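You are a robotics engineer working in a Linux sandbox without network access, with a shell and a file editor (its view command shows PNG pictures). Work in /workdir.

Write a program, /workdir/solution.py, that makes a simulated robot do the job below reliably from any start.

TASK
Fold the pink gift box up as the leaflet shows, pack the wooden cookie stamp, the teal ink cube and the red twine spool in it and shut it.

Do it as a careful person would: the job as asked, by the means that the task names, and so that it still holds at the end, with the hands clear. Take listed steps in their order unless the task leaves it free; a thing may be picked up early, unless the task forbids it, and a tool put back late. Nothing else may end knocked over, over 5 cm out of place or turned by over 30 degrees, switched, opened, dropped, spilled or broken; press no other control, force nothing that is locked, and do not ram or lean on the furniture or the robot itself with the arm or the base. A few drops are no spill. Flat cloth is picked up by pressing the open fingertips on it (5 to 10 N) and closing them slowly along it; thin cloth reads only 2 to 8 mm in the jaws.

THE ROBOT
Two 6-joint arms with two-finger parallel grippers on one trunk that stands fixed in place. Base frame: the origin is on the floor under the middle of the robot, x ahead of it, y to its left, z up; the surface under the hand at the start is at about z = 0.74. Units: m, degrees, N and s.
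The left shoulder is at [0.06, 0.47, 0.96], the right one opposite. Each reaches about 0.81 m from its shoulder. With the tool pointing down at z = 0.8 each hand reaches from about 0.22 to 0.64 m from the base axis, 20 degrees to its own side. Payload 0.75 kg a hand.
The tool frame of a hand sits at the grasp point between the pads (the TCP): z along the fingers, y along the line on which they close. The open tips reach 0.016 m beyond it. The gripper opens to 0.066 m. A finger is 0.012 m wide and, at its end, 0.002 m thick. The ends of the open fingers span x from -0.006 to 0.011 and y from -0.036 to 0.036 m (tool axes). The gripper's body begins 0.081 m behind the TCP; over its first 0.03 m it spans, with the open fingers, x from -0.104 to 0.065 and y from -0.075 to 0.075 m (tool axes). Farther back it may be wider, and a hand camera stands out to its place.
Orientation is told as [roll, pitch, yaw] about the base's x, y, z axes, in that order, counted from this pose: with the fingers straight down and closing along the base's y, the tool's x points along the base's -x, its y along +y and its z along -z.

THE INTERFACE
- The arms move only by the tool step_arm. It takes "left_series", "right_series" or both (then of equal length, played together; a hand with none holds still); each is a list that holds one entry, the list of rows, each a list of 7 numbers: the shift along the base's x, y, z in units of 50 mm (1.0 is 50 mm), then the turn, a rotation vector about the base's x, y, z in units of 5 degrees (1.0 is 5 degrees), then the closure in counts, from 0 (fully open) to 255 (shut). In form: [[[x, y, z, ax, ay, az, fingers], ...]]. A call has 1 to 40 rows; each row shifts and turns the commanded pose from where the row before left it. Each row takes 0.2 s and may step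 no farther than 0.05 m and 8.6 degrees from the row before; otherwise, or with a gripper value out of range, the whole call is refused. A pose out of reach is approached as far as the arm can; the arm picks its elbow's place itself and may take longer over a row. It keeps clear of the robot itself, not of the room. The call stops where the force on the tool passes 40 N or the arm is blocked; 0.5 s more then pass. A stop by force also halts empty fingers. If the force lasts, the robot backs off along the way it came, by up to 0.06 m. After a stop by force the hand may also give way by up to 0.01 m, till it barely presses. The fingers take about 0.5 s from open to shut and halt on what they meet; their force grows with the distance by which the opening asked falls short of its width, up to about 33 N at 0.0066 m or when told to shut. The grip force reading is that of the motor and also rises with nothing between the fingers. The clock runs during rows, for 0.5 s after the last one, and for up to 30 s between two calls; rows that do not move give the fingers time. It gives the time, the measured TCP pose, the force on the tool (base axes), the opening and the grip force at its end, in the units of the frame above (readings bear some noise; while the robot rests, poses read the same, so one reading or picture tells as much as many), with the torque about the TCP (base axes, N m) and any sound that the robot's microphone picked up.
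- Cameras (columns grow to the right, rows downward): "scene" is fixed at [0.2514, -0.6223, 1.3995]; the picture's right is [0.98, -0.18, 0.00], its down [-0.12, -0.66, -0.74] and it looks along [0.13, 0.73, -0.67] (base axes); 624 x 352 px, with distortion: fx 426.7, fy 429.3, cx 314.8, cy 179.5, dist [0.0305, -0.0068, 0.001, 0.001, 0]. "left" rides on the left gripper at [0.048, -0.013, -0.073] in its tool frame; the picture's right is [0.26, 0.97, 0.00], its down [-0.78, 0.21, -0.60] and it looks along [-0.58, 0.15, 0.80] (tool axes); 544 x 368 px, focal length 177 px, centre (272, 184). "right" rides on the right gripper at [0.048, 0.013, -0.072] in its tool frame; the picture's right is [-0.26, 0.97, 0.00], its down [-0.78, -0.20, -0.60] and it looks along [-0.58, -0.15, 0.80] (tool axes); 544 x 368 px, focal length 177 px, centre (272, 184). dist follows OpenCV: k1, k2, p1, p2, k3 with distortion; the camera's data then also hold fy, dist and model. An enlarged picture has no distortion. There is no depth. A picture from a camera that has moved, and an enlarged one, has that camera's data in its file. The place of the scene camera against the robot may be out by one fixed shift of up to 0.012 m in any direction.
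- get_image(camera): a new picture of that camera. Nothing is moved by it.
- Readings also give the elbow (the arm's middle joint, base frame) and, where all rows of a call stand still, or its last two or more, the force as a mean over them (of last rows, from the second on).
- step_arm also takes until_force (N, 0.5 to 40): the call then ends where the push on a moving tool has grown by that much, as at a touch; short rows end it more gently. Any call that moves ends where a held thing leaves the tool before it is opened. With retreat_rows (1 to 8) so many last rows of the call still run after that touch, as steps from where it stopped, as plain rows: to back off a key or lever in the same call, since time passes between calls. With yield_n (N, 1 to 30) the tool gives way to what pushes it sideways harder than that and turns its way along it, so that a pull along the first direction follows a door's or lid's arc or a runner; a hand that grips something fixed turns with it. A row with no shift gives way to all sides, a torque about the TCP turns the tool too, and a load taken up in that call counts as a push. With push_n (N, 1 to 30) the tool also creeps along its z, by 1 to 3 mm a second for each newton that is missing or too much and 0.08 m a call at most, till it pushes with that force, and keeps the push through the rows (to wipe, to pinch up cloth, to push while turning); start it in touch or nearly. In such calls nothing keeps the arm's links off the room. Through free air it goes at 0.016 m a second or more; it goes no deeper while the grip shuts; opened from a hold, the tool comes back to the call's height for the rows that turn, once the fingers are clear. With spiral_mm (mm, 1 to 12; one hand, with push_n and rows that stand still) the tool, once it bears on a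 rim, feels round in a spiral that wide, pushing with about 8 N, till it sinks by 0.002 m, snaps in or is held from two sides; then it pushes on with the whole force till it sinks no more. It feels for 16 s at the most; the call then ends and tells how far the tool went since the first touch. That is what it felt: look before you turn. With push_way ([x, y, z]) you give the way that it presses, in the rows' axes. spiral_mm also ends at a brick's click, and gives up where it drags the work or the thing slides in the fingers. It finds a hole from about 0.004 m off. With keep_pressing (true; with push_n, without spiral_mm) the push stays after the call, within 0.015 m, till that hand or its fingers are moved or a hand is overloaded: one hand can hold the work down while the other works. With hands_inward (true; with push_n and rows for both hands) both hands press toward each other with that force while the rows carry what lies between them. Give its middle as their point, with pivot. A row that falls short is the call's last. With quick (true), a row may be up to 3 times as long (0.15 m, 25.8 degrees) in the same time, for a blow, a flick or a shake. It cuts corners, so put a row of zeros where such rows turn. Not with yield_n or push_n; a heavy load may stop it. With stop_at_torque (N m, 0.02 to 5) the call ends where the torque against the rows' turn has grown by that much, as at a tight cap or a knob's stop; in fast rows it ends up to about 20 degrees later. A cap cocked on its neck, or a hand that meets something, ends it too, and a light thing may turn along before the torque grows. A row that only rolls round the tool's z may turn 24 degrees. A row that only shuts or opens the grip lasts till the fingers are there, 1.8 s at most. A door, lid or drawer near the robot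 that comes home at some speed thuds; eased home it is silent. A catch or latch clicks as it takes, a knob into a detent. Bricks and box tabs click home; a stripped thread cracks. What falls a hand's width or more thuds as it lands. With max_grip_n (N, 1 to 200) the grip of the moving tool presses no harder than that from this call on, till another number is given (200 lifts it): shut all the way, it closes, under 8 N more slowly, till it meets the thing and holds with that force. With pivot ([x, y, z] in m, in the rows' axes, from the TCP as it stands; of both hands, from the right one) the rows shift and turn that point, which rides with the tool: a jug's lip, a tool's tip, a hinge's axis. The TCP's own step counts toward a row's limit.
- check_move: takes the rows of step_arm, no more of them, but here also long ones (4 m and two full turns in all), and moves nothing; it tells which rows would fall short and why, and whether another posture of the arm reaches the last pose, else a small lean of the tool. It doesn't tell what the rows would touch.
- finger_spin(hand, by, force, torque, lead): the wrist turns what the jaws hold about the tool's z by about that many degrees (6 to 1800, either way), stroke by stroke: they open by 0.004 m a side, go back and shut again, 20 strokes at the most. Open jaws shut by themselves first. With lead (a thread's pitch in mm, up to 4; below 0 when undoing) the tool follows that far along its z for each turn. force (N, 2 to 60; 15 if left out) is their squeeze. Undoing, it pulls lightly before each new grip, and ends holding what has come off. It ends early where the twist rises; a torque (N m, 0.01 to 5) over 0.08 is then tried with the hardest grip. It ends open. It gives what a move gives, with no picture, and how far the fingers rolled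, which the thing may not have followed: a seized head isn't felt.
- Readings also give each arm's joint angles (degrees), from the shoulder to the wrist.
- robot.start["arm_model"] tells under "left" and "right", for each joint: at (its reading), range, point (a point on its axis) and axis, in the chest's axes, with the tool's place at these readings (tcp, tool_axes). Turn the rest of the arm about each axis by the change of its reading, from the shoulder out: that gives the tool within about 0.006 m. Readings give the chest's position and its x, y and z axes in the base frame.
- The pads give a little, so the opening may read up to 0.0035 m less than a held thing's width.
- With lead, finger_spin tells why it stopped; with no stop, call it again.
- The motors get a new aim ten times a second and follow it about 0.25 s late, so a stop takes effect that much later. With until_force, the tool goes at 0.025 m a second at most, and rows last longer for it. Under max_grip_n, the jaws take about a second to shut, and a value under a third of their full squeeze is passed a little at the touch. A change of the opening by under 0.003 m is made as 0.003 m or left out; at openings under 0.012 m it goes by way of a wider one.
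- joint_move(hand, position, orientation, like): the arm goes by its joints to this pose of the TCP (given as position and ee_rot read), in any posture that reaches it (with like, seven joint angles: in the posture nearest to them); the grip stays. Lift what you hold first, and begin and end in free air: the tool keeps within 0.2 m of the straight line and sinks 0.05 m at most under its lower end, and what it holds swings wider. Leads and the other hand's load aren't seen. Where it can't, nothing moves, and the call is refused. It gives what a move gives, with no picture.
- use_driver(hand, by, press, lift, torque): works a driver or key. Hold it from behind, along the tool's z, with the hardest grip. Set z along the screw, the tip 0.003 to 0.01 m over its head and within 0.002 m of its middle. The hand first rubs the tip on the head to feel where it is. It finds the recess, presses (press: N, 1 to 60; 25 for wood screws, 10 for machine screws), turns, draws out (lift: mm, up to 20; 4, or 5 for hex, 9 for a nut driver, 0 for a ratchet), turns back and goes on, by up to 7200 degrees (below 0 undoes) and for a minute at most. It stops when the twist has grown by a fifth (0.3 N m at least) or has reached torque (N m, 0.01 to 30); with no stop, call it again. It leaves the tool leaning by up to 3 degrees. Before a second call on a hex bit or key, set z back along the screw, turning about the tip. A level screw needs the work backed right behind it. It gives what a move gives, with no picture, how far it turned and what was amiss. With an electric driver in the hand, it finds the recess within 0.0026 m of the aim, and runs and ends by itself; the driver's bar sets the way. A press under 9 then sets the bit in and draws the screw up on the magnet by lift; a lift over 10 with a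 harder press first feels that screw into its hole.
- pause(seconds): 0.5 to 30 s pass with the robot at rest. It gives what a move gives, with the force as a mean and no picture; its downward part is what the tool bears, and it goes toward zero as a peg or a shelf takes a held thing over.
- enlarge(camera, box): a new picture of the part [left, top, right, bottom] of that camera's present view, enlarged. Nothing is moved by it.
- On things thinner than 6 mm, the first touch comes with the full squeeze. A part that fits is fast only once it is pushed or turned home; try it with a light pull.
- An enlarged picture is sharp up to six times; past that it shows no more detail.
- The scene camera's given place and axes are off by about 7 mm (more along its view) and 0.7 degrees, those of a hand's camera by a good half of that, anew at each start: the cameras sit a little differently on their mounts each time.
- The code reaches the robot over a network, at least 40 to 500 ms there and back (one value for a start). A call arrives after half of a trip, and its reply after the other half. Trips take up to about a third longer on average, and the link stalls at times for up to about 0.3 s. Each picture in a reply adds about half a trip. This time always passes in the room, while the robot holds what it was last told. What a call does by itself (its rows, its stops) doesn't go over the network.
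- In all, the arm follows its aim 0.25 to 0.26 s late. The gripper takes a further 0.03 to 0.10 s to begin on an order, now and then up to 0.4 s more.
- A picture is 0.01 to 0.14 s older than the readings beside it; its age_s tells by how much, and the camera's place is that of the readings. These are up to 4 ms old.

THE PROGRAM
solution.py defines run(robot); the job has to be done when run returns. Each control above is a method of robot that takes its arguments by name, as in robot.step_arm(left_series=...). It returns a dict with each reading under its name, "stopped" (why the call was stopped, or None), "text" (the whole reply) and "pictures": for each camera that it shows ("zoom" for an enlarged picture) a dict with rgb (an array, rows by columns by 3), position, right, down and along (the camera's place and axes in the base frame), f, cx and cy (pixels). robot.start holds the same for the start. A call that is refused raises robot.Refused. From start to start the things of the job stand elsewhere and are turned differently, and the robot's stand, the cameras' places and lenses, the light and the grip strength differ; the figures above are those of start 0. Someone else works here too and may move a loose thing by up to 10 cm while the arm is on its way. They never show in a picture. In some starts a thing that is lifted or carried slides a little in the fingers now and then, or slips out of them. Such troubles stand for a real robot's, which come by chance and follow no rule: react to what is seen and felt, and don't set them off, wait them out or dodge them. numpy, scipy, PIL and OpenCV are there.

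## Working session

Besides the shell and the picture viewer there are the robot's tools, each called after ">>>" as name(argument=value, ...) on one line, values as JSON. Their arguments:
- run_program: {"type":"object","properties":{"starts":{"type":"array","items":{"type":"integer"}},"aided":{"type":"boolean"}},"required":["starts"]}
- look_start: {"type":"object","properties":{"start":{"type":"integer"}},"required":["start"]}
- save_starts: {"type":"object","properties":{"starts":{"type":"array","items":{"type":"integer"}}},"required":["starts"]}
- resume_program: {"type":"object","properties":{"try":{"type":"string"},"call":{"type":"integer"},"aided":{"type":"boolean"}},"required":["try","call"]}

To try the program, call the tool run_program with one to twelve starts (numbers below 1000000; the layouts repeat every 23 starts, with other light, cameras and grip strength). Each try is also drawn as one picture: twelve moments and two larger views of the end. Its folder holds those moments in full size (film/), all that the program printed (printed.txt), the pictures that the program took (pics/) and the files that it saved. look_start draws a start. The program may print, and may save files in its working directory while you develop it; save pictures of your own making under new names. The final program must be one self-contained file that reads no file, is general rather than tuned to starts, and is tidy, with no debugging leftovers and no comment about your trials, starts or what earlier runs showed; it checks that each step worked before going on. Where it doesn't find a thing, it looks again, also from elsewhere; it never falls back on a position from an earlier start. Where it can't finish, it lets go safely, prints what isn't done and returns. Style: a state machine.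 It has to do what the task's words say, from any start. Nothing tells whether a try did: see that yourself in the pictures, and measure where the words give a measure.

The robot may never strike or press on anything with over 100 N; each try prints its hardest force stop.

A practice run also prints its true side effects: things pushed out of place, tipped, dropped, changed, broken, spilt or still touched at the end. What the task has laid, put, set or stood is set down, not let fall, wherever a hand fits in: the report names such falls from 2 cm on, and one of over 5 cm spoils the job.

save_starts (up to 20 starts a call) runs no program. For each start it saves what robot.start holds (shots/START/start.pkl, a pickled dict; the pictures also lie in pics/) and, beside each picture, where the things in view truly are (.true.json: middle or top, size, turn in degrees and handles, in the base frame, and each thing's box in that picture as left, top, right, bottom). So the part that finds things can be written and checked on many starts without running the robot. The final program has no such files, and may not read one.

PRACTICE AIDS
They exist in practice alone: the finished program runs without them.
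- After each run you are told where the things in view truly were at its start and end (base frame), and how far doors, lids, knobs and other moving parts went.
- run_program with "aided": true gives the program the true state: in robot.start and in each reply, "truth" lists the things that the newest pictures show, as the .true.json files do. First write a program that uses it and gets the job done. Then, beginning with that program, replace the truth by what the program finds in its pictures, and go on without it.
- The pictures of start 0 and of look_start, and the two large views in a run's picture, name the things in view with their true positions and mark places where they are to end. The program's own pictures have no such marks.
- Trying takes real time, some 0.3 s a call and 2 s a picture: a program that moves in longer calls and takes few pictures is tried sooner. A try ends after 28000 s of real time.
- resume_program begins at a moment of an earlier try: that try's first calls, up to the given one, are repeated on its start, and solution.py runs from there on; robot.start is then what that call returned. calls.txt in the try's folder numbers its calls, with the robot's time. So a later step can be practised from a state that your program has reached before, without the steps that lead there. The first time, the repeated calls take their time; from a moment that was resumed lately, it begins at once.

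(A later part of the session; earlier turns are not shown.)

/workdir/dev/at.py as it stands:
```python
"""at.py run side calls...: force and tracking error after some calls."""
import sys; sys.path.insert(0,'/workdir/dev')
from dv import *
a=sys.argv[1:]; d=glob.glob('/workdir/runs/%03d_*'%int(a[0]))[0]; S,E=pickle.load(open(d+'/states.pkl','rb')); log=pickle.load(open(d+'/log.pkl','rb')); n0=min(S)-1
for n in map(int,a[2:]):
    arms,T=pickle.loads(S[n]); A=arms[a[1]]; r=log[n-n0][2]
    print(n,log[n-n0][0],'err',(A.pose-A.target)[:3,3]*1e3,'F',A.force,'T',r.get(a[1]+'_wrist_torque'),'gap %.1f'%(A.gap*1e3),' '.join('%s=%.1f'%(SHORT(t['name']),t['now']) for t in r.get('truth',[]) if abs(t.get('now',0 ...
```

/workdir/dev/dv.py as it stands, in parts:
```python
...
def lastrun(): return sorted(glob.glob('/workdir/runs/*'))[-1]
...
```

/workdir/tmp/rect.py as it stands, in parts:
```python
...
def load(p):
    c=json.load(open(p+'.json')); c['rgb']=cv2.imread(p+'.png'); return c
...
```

>>> resume_program(try="012_start16", call=43, aided=true)

```text
start 16: the program ran to its end; ended at 262 s after 90 calls; force stops 2, the hardest at 63 N; side effects: none; picture: runs/033_start16/film.png
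truly, at the start (base frame, m): pink gift box middle [0.382, 0.183, 0.741], turned -91.0 degrees; wooden cookie stamp middle [0.462, -0.18, 0.753], turned 105.0 degrees; pink gift box inside top [0.386, 0.183, 0.743], turned -91.0 degrees; teal ink cube middle [0.389, -0.199, 0.753], turned 105.0 degrees; red twine spool middle [0.317, -0.219, 0.753], turned 105.0 degrees; pink gift box front wall middle [0.292, 0.184, 0.741], turned to 0.0 degrees (shut 90.0, open 0.0); narrow kit tray middle [0.389, -0.199, 0.745], turned 105.0 degrees; pink gift box right front ear middle [0.292, 0.068, 0.741], turned to -0.0 degrees (shut 90.0, open 0.0); pink gift box right outer wall middle [0.381, 0.058, 0.741], turned to -0.0 degrees (shut 90.0, open 0.0); pink gift box right wall top middle [0.38, 0.023, 0.741], turned to 0.0 degrees (shut 90.0, open 0.0); pink gift box back wall middle [0.473, 0.182, 0.741], turned to -0.0 degrees (shut 90.0, open 0.0); pink gift box left front ear middle [0.294, 0.3, 0.741], turned to -0.0 degrees (shut 90.0, open 0.0); pink gift box right inner wall middle [0.38, -0.011, 0.741], turned to 0.0 degrees (shut 90.0, open 0.0); pink gift box right back ear middle [0.47, 0.066, 0.741], turned to 0.0 degrees (shut 90.0, open 0.0); pink gift box left outer wall middle [0.383, 0.308, 0.741], turned to -0.0 degrees (shut 90.0, open 0.0); pink gift box left wall top middle [0.384, 0.343, 0.741], turned to 0.0 degrees (shut 90.0, open 0.0)
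truly, at the end (base frame, m): pink gift box middle [0.425, 0.198, 0.741], turned -109.0 degrees; wooden cookie stamp middle [0.462, -0.18, 0.753], turned 105.0 degrees; pink gift box inside top [0.428, 0.196, 0.743], turned -109.0 degrees; teal ink cube middle [0.389, -0.199, 0.753], turned 105.0 degrees; red twine spool middle [0.317, -0.219, 0.753], turned 105.0 degrees; pink gift box right wall top middle [0.373, 0.046, 0.742], turned to -0.3 degrees (shut 90.0, open 0.0); pink gift box right inner wall middle [0.361, 0.014, 0.741], turned to 0.3 degrees (shut 90.0, open 0.0); pink gift box right outer wall middle [0.384, 0.079, 0.742], turned to 0.0 degrees (shut 90.0, open 0.0); pink gift box left back ear middle [0.498, 0.269, 0.779], turned to 87.3 degrees (shut 90.0, open 0.0); pink gift box right back ear middle [0.455, 0.064, 0.769], turned to -5.2 degrees (shut 90.0, open 0.0); pink gift box left outer wall middle [0.465, 0.316, 0.742], turned to 0.1 degrees (shut 90.0, open 0.0); pink gift box right front ear middle [0.303, 0.117, 0.746], turned to 1.2 degrees (shut 90.0, open 0.0); pink gift box left wall top middle [0.477, 0.349, 0.742], turned to 0.1 degrees (shut 90.0, open 0.0); pink gift box left front ear middle [0.378, 0.336, 0.745], turned to -0.3 degrees (shut 90.0, open 0.0); pink gift box left lid wing middle [0.549, 0.266, 0.857], turned to 5.5 degrees (shut 90.0, open 0.0); pink gift box left inner wall middle [0.488, 0.381, 0.742], turned to 0.1 degrees (shut 90.0, open 0.0)
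truly, parts that move: pink gift box front wall turns from 90 (shut) to 0 (open) degrees: 0 at the start, 0 to 31.1 on the way, 2.6 at the end; pink gift box right front ear turns from 90 (shut) to 0 (open) degrees: -0 at the start, -0 to 1.4 on the way, 1.2 at the end; pink gift box right outer wall turns from 90 (shut) to 0 (open) degrees: -0 at the start, -0.3 to 0.9 on the way, 0 at the end; pink gift box right wall top turns from 90 (shut) to 0 (open) degrees: 0 at the start, -0.5 to 0.2 on the way, -0.3 at the end; pink gift box back wall turns from 90 (shut) to 0 (open) degrees: -0 at the start, -0.3 to 77.8 on the way, 77.8 at the end; pink gift box left front ear turns from 90 (shut) to 0 (open) degrees: -0 at the start, -0.3 to 0.2 on the way, -0.3 at the end; pink gift box right inner wall turns from 90 (shut) to 0 (open) degrees: 0 at the start, 0 to 0.5 on the way, 0.3 at the end; pink gift box right back ear turns from 90 (shut) to 0 (open) degrees: 0 at the start, -17.7 to 0.4 on the way, -5.2 at the end
[45] start  |382 181 -0.8 
[51] slid  |349 199 -7.8 
True
[66] pinched Lw=19 |349 199 -7.9 
  cost 1.4 left ['left wing'] [557. 324. 802.]
True
[79] back Lbe=-5 Lw=8 Rbe=-5 |381 215 -5.9 
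True
[91] pinch F=8 B=72 |382 215 -6.2 
True
[104] pinch F=12 |383 215 -6.0 
[113] front lid=7 |421 198 -17.9 
  cost 1.1 left ['left back ear'] [570. 321. 785.]
[125] ear Lbe=87 |421 198 -17.9 
  cost 23.2 left ['left front ear'] [374. 362. 720.]
  [127] stopped: stopped in row 3 (left hand): the force on the tool passed its limit at 63 N (the readings are from after the stop); the commanded pose is now the mea
  [128] stopped: stopped in row 5 (left hand): the force on the tool passed its limit at 48 N (the readings are from after the stop); the commanded pose is now the mea
[133] ear Lw=6 |424 196 -19.2
```

```bash
cd /workdir; python3 dev/at.py 33 right 47 48 49 50 66 70 71 72 73 74; python3 dev/at.py 33 left 70 71 72 73 74 75 76;  python3 - <<'E'
import sys; sys.path.insert(0,'/workdir/dev')
from dv import *
log=pickle.load(open(lastrun()+'/log.pkl','rb'))
print([(i+43,n[:4],len((kw.get('left_series') or kw.get('right_series') or [[]])[0])) for i,(n,kw,r) in enumerate(log) if i<37])
E
```

```text
47 step_arm err [0.35 0.99 2.31] F [-6.  -6.2  5. ] T [-0.1, 0.21, 0.06] gap 66.0 
48 step_arm err [2.63 3.88 8.06] F [-4.6 -6.2  9.7] T [-0.17, 0.42, 0.09] gap 66.0 
49 step_arm err [2.2  4.12 7.68] F [ 5.1  5.5 16.8] T [0.07, 0.72, -0.09] gap 65.3 
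50 step_arm err [ 5.16 -2.31  7.51] F [ 2.3  2.8 13.8] T [-0.14, 0.61, 0.07] gap 65.5 
66 get_image err [ 4.87 -2.49  7.56] F [ 2.6  1.1 13.1] T None gap 65.5 Llid_wing=18.8
70 step_arm err [ 4.78 -2.6   7.56] F [ 1.2 -0.1 13.9] T [-0.05, 0.46, -0.03] gap 65.5 Llid_wing=42.7
71 step_arm err [-10.27   6.52   7.05] F [-1.2  0.4 23. ] T [0.03, 0.87, 0.05] gap 66.0 Llid_wing=-2.8
72 step_arm err [-10.16   6.41   7.05] F [-0.9  1.5 21.9] T [-0.07, 0.94, 0.03] gap 66.0 Llid_wing=-2.1 Rback_ear=-6.8 Lback_ear=-6.8
73 pause err [-10.17   6.31   7.05] F [-2.1  0.9 22.6] T [-0.09, 0.9, 0.06] gap 66.0 Llid_wing=-2.3 Rback_ear=-17.7 Lback_ear=-17.7
74 step_arm err [-10.27   6.33   7.06] F [-2.3  0.5 22. ] T [-0.09, 0.91, 0.01] gap 66.0 Llid_wing=10.6 Rback_ear=-5.3 Lback_ear=-5.3 lid=4.4
70 step_arm err [ 1.48 -1.73  4.68] F [-16.8   1.6   3.5] T [-0.05, -0.14, 0.08] gap 2.0 Llid_wing=42.7
71 step_arm err [1.52 6.96 1.8 ] F [1.6 6.9 8. ] T [-0.35, -0.03, 0.14] gap 2.0 Llid_wing=-2.8
72 step_arm err [6.06 7.85 5.92] F [ 1.1  8.4 12.4] T [-0.72, -0.35, 0.27] gap 3.7 Llid_wing=-2.1 Rback_ear=-6.8 Lback_ear=-6.8
73 pause err [3.92 7.84 3.07] F [0.2 8.8 9.8] T [-0.65, -0.23, 0.02] gap 3.7 Llid_wing=-2.3 Rback_ear=-17.7 Lback_ear=-17.7
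74 step_arm err [3.47 5.65 1.54] F [ 1.2  3.9 -4.6] T [0.03, -0.14, -0.12] gap 1.8 Llid_wing=10.6 Rback_ear=-5.3 Lback_ear=-5.3 lid=4.4
75 step_arm err [2.24 0.17 2.06] F [ 3.3  1.8 -4.2] T [-0.04, 0.09, -0.09] gap 24.8 Llid_wing=8.5 Rback_ear=-5.3 Lback_ear=-5.3 lid=6.1
76 step_arm err [0.24 0.61 0.75] F [-1.  -0.8 -4.4] T [0.1, -0.12, 0.09] gap 24.8 Llid_wing=8.5 Rback_ear=-5.3 Lback_ear=-5.3
[(43, 'star', 0), (44, 'get_', 0), (45, 'get_', 0), (46, 'step', 17), (47, 'step', 2), (48, 'step', 2), (49, 'step', 3), (50, 'step', 10), (51, 'get_', 0), (52, 'step', 10), (53, 'step', 4), (54, 'step', 1), (55, 'step', 2), (56, 'step', 2), (57, 'step', 2), (58, 'step', 2), (59, 'step', 3), (60, 'step', 6), (61, 'step', 13), (62, 'paus', 0), (63, 'step', 3), (64, 'step', 8), (65, 'get_', 0), (66, 'get_', 0), (67, 'step', 26), (68, 'step', 4), (69, 'step', 6), (70, 'step', 5), (71, 'step', 40), (72, 'step', 6), (73, 'paus', 0), (74, 'step', 19), (75, 'step', 4), (76, 'step', 5), (77, 'get_', 0), (78, 'get_', 0), (79, 'get_', 0)]
```

View /workdir/runs/033_start16/film.png

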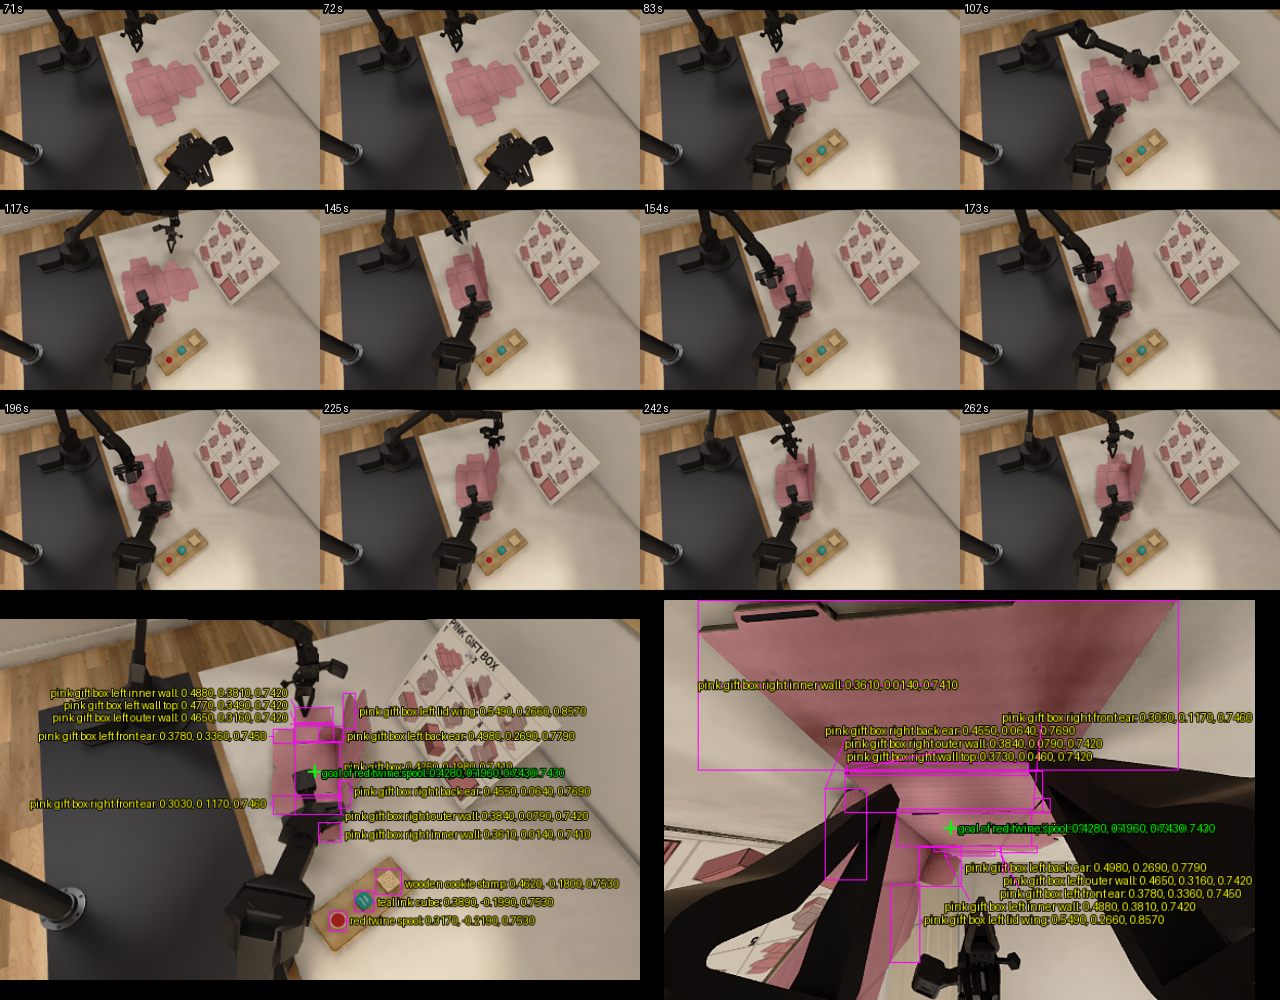

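```bash
cd /workdir; wc -l src/*.py dev/*.py
```

```text
   84 src/a_geometry.py
  159 src/b_arm.py
  115 src/c_blank.py
  116 src/d_vision.py
  203 src/e_motion.py
  247 src/f_moves.py
    7 dev/at.py
    8 dev/calls.py
   14 dev/contact.py
   34 dev/dry.py
  126 dev/dv.py
   86 dev/geo.py
   84 dev/lab.py
    7 dev/show.py
   44 dev/vis0.py
 1334 total
```

```bash
cd /workdir; cat src/a_geometry.py src/b_arm.py src/c_blank.py
```

```text
import time
from itertools import product
from typing import NamedTuple

import cv2
import numpy as np
from scipy.ndimage import map_coordinates
from scipy.spatial.distance import cdist
from scipy.spatial.transform import Rotation

MM = 0.001
TABLE = 0.74
CARD = 0.003
SIDES = ("left", "right")
X, Y, Z = np.eye(3)
DOWN = np.diag([-1.0, 1.0, -1.0])          # tool axes with the fingers straight down
TIP = np.array([0.0025, 0.0, 0.016])       # middle of the fingertips in the tool frame
OPEN_GAP = 0.066
STAND = (0.15, 0.83)                       # front edge and top of the plate that the arms stand on
GUARD = 0.022                              # the arms refuse to come nearer to it


def unit(v):
    v = np.asarray(v, float)
    return v / np.linalg.norm(v)


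def cross(a, b):
    a, b = np.asarray(a, float), np.asarray(b, float)
    return a[..., [1, 2, 0]] * b[..., [2, 0, 1]] - a[..., [2, 0, 1]] * b[..., [1, 2, 0]]


def rotation(v):
    """Matrix of a rotation vector."""
    x, y, z = v
    angle = (x * x + y * y + z * z) ** 0.5
    if angle < 1e-12:
        return np.eye(3)
    k = np.array([[0, -z, y], [z, 0, -x], [-y, x, 0]]) / angle
    return np.eye(3) + np.sin(angle) * k + (1 - np.cos(angle)) * k @ k


def turn(axis, degrees):
    return rotation(np.asarray(axis, float) * np.radians(degrees))


def rotvec(matrix):
    return Rotation.from_matrix(matrix).as_rotvec()


def frame(position=(0, 0, 0), axes=None):
    t = np.eye(4)
    t[:3, 3] = position
    if axes is not None:
        t[:3, :3] = axes
    return t


def apply(t, points):
    return np.asarray(points, float) @ t[:3, :3].T + t[:3, 3]


def inverse(t):
    return frame(-t[:3, :3].T @ t[:3, 3], t[:3, :3].T)


def blend(a, b, share):
    step = rotvec(b[:3, :3] @ a[:3, :3].T)
    return frame(a[:3, 3] + share * (b[:3, 3] - a[:3, 3]), rotation(share * step) @ a[:3, :3])


def apart(a, b):
    """Distance (m) and angle (degrees) between two frames."""
    cosine = (np.trace(a[:3, :3].T @ b[:3, :3]) - 1) / 2
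    return np.linalg.norm(a[:3, 3] - b[:3, 3]), np.degrees(np.arccos(np.clip(cosine, -1, 1)))


def tool_axes(along, closing):
    """Tool axes with the fingers pointing along one direction and closing near another."""
    z = unit(along)
    y = unit(closing - np.dot(closing, z) * z)
    return np.column_stack([cross(y, z), y, z])


def discomfort(margins):
    """Cost of margins that are ample at 1 and used up at 0."""
    return float((np.maximum(1 - np.array(margins), 0) ** 2).sum())


class Chain:
    """Kinematics of one arm, up to the middle of its fingertips."""

    JOINTS = [0, 1, 3, 4, 5, 6]

    def __init__(self, start, side):
        model = start["arm_model"][side]
        chest = np.array(start["chest position"])
        self.rest = np.radians(model["at"])[self.JOINTS]
        self.limits = np.radians(model["range"])[self.JOINTS]
        self.points = np.array(model["point"])[self.JOINTS] + chest
        self.axes = np.array([unit(model["axis"][j]) for j in self.JOINTS])
        axes = Rotation.from_matrix(np.array(model["tool_axes"]).T).as_matrix()
        self.tip = frame(np.array(model["tcp"]) + chest, axes) @ frame(TIP)
        self.upright = self.links(np.zeros(6))

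    def links(self, q):
        """Tip frame, and each joint's point and axis."""
        r, t = np.eye(3), np.zeros(3)
        points, axes = np.empty((6, 3)), np.empty((6, 3))
        for j in range(6):
            points[j], axes[j] = r @ self.points[j] + t, r @ self.axes[j]
            r = r @ rotation(self.axes[j] * (q[j] - self.rest[j]))
            t = points[j] - r @ self.points[j]
        return frame(t, r) @ self.tip, points, axes

    def forward(self, q):
        return self.links(q)[0]

    def jacobian(self, q):
        pose, points, axes = self.links(q)
        return pose, np.vstack([cross(axes, pose[:3, 3] - points).T, axes.T])

    def droop(self, q):
        """How far the arm's own weight pulls each joint past its command."""
        pose, points, axes = self.links(q)
        weights = [(1, 0.79, 0.3 * points[1] + 0.7 * points[2]), (2, 0.32, (points[2] + points[3]) / 2),
                   (3, 0.41, (points[3] + points[4]) / 2), (4, 0.12, points[4]),
                   (5, 0.6, apply(pose, [-0.015, 0, -0.115]))]
        torque = sum(cross(at - points, -9.81 * mass * Z) * (np.arange(6) <= last)[:, None]
                     for last, mass, at in weights)
        return (torque * axes).sum(1) * np.radians([0, 0.145, 0.19, 0.8, 0.8, 0])

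    def solve(self, goal, q):
        """Joint angles nearest to q for a tip frame, and what is still missing (m)."""
        weights = np.array([1, 1, 1, 0.3, 0.3, 0.3])
        for _ in range(40):
            pose, jac = self.jacobian(q)
            miss = np.r_[goal[:3, 3] - pose[:3, 3], rotvec(goal[:3, :3] @ pose[:3, :3].T)] * weights
            if np.abs(miss).max() < 5e-6:
                break
            jac = jac * weights[:, None]
            step = np.linalg.solve(jac.T @ jac + 1e-5 * np.eye(6), jac.T @ miss)
            q = np.clip(q + step * min(1, 0.4 / np.abs(step).max()), *self.limits.T)
        return q, np.linalg.norm(miss)

    def postures(self, poses):
        """Joint angles along some tip frames, and how badly the arm likes them (0 at best, 1 and more at a limit)."""
        poses = np.array(poses)
        tip, points, axes = self.upright
        upper, fore = points[2] - points[1], points[4] - points[2]
        a, b = np.linalg.norm(upper), np.linalg.norm(fore)
        reach = (poses @ np.r_[apply(inverse(tip), points[4]), 1])[:, :3] - points[1]
        d = np.linalg.norm(reach, axis=1)
        swing, slope = np.arctan2(reach[:, 1], reach[:, 0]), np.arccos(reach[:, 2] / d)
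        shoulder = slope - np.arccos(np.clip((a * a + d * d - b * b) / (2 * a * d), -1, 1))
        forearm = slope + np.arccos(np.clip((b * b + d * d - a * a) / (2 * b * d), -1, 1))
        shoulder -= np.arctan2(upper[0], upper[2])
        wrist = Rotation.from_euler("ZY", np.c_[swing, forearm]).inv() * Rotation.from_matrix(
            poses[:, :3, :3] @ tip[:3, :3].T)
        q = np.c_[swing, shoulder, forearm - shoulder, wrist.as_euler("ZYZ")]
        options = []
        for flip in (0, 1):
            option = q * [1, 1, 1, 1, 1 - 2 * flip, 1] + flip * np.pi * np.array([0, 0, 0, 1, 0, 1])
            rolls = np.unwrap(option[:, [3, 5]], axis=0)
            option[:, [3, 5]] = rolls - 2 * np.pi * np.round((rolls.max(0) + rolls.min(0)) / (4 * np.pi))
            option *= axes.sum(1).round()
            slack = np.degrees(np.minimum(option - self.limits[:, 0], self.limits[:, 1] - option)).min()
            whirl = np.degrees(np.abs(np.diff(option[:, 3]))).max(initial=0)
            ease = [(0.6 - d.max()) / 0.09, (d.min() - 0.17) / 0.08, slack / 15, 1.4 - whirl / 50,
                    0.3 + np.degrees(np.abs(option[:, 4])).min() / 30]
            options.append((discomfort(ease) + 0.01 * np.abs(option[:, 3]).mean(), option))
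        return min(options, key=lambda pair: pair[0])


class Arm:
    """One arm: its calibration, its commanded pose and the play of its joints."""

    FRICTION = np.radians([0.2, 0.58, 0.45, 0.15, 0.1, 0.22])
    STIFFNESS = np.array([100, 390, 300, 60, 70, 20])

    def __init__(self, start, side):
        self.side = side
        self.chain = Chain(start, side)
        self.offset = np.zeros(6)              # true joint angles less the readings
        self.mount = np.zeros(6)               # shift and turn of the camera on its mount
        self.read(start)
        self.command = frame(self.chain.forward(self.q - self.chain.droop(self.q))[:3, 3], DOWN)
        self.sag = np.zeros(6)                 # lead of the command that the model misses
        self.sense = np.zeros(6)               # which way each joint last went
        self.aim = self.q + self.offset
        self.strain = np.zeros(6)
        self.push = np.zeros(3)
        self.grip = 0

    def read(self, reply):
        angles = Rotation.from_euler("xyz", reply[self.side + "_ee_rot"], degrees=True)
        self.reading = frame(reply[self.side + "_position"], angles.as_matrix() @ DOWN) @ frame(TIP)
        coarse = np.radians(reply[self.side + "_joint angles"])[Chain.JOINTS]
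        pose, jac = self.chain.jacobian(coarse)
        miss = self.reading[:3, 3] - pose[:3, 3]
        self.q = coarse + jac[:3].T @ np.linalg.solve(jac[:3] @ jac[:3].T + 1e-4 * np.eye(3), miss)
        self.gap = reply[self.side + "_finger_gap"]
        self.force = np.array(reply[self.side + "_ft_force"])

    @property
    def rest_pose(self):
        return frame([0.3, 0.4 if self.side == "left" else -0.3, 0.98], DOWN)

    @property
    def pose(self):
        """Where the fingertips truly are."""
        return self.chain.forward(self.q + self.offset)

    @property
    def target(self):
        """Where the fingertips were last sent."""
        return self.chain.forward(self.aim)

    def row(self, aim, grip, push):
        """The step_arm row for these true joint angles, this closure and this force on the work."""
        strain = self.chain.jacobian(aim)[1][:3].T @ push / self.STIFFNESS
        moved = aim + strain - self.aim - self.strain
        self.sense = np.clip(self.sense + moved / np.radians(0.06), -1, 1)
        self.aim, self.strain, self.grip, self.push = aim, strain, grip, push
        lead = self.sag + strain + self.sense * self.FRICTION - self.chain.droop(aim)
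        goal = self.chain.forward(aim - self.offset + lead)
        old, new = self.command @ frame(-TIP), goal @ frame(-TIP)
        self.command = goal
        shift = (new[:3, 3] - old[:3, 3]) / 0.05
        spin = np.degrees(rotvec(new[:3, :3] @ old[:3, :3].T)) / 5
        return [float(v) for v in np.r_[shift, spin]] + [int(round(grip))]

    def learn_sag(self, share):
        """After a move through free air, take up what the joints still lack."""
        self.sag = np.clip(self.sag + share * (self.aim - self.offset - self.q), -0.015, 0.015)

    def restart(self):
        """After a stop the command is the reading."""
        self.command = self.reading
        self.aim = self.q + self.offset
        self.sense, self.strain, self.push = np.zeros(6), np.zeros(6), np.zeros(3)


def mirrored(half):
    return half + [(x, -y) for x, y in half[::-1] if y != 0]


HALF_OUTLINE = [
    (-111.8, 0), (-113.1, 5), (-116.8, 8.6), (-121.7, 9.8), (-121.7, 90), (-119.5, 90), (-118.2, 120),
    (-104, 145), (-66.3, 145), (-61.5, 140.5), (-61, 93), (-59.5, 95), (-59.8, 157.5), (-56, 157.5),
    (-53.3, 224), (-42.5, 224), (-40, 226.6), (-22, 226.6), (-19.5, 224), (19.5, 224), (22, 226.6),
    (40, 226.6), (42.5, 224), (53.3, 224), (56, 157.5), (59.8, 157.5), (59.5, 95), (61, 93),
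    (61.5, 140.5), (66.3, 145), (104, 145), (118.2, 120), (119.5, 92), (122, 90), (124.5, 84),
    (126.5, 93), (130, 100.8), (140.4, 113.6), (154.3, 125.3), (172.5, 137), (211, 137), (230, 84),
    (238, 84), (238, 78.7), (272, 78.7), (282, 77), (290, 71), (294, 63), (295, 55), (295, 0)]
OUTLINE = np.array(mirrored(HALF_OUTLINE)) * MM


def outline_samples(step=0.005):
    """Points along the flat blank's top edge, with their outward normals."""
    points, normals = [], []
    for a, b in zip(OUTLINE, np.roll(OUTLINE, -1, 0)):
        length = np.linalg.norm(b - a)
        in_slit = max(abs(abs(a[0]) - 0.0605), abs(abs(b[0]) - 0.0605)) < 0.002
        if length < step or in_slit:
            continue
        count = int(length / step)
        for share in (np.arange(count) + 0.5) / count:
            points.append([*(a + share * (b - a)), CARD])
            normals.append([(a - b)[1] / length, (b - a)[0] / length, 0])
    return np.array(points), np.array(normals)


EDGE_POINTS, EDGE_NORMALS = outline_samples()


def lying(x, y, yaw):
    """Frame of a thing that lies on the table."""
    return frame([x, y, TABLE], rotation([0, 0, yaw]))




def side_panels(side, s):
    """The panels on one side of the blank: parent, a point of the crease, outward heading, corners."""
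    ear = [(61, 90), (61.5, 140.5), (66.3, 145), (104, 145), (118.2, 120), (119.5, 90)]
    wing = [(124.5, 82.5), (126.5, 93), (130, 100.8), (140.4, 113.6), (154.3, 125.3), (172.5, 137),
            (211, 137), (230, 82.5)]
    panels = {
        "front ear": ("front", (-90, 90), [(-x, y) for x, y in ear]),
        "back ear": ("back", (90, 90), ear),
        "outer": ("base", (0, 93.3), [(-59.7, 93.3), (-59.7, 156.4), (59.7, 156.4), (59.7, 93.3)]),
        "top": (side + " outer", (0, 156.4), [(-56, 156.4), (-56, 163), (56, 163), (56, 156.4)]),
        "inner": (side + " top", (0, 163), [(-56, 163), (-53.3, 224), (53.3, 224), (56, 163)]),
        "wing": ("lid", (180, 82.5), wing)}
    return {f"{side} {name}": (parent, (x, s * y), 90 * s, [(u, s * v) for u, v in corners])
            for name, (parent, (x, y), corners) in panels.items()}


PANELS = {
    "base": (None, (0, 0), 0, mirrored([(-59, 93.3), (59, 93.3)])),
    "front": ("base", (-59, 0), 180, mirrored([(-121.7, 90), (-59, 90)])),
    "back": ("base", (59, 0), 0, mirrored([(59, 90), (122, 90)])),
    "lid": ("back", (122, 0), 0, mirrored([(122, 82.5), (237, 82.5)])),
    "tuck": ("lid", (237, 0), 0, mirrored([(237, 78.7)] + HALF_OUTLINE[-6:-1])),
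    **side_panels("left", 1), **side_panels("right", -1)}


def borders(corners):
    """Outward normals and distances of a convex panel's edges."""
    corners = np.array(corners) * MM
    normals = (np.roll(corners, -1, 0) - corners)[:, ::-1] * [1, -1]
    normals /= np.linalg.norm(normals, axis=1, keepdims=True)
    normals *= np.sign(((corners - corners.mean(0)) * normals).sum(1))[:, None]
    return normals, (corners * normals).sum(1)


BORDERS = {name: borders(panel[3]) for name, panel in PANELS.items()}


class Carton:
    """The box as far as it is folded: its place on the table and the angle of every crease."""

    def __init__(self, place, angles=None):
        self.place = np.array(place, float)
        self.angles = {name: 0.0 for name in PANELS} | (angles or {})
        self.frames = {}

    def bent(self, angles):
        return Carton(self.place, self.angles | angles)

    @property
    def base(self):
        return lying(*self.place)

    def crease(self, name):
        """Frame on a panel's crease, fixed to its parent: x outward, z to the inside of the fold."""
        parent, (x, y), heading, _ = PANELS[name]
        return self.panel(parent) @ frame([x * MM, y * MM, 0], turn(Z, heading))

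    def flap(self, name):
        """The crease's frame, turned with the panel."""
        return self.crease(name) @ frame(axes=turn(Y, -self.angles[name]))

    def panel(self, name):
        """Frame that takes a panel's points from the middle plane of the flat blank to their place."""
        parent, (x, y), heading, _ = PANELS[name]
        if parent is None:
            return self.base @ frame([0, 0, CARD / 2])
        if name not in self.frames:
            self.frames[name] = self.flap(name) @ inverse(frame([x * MM, y * MM, 0], turn(Z, heading)))
        return self.frames[name]

    def beside(self, name, points):
        """How far points lie beyond a panel's border, and how far to the inside of its middle plane."""
        local = apply(inverse(self.panel(name)), points)
        normals, distances = BORDERS[name]
        return (local[..., :2] @ normals.T - distances).max(-1), local[..., 2]
```

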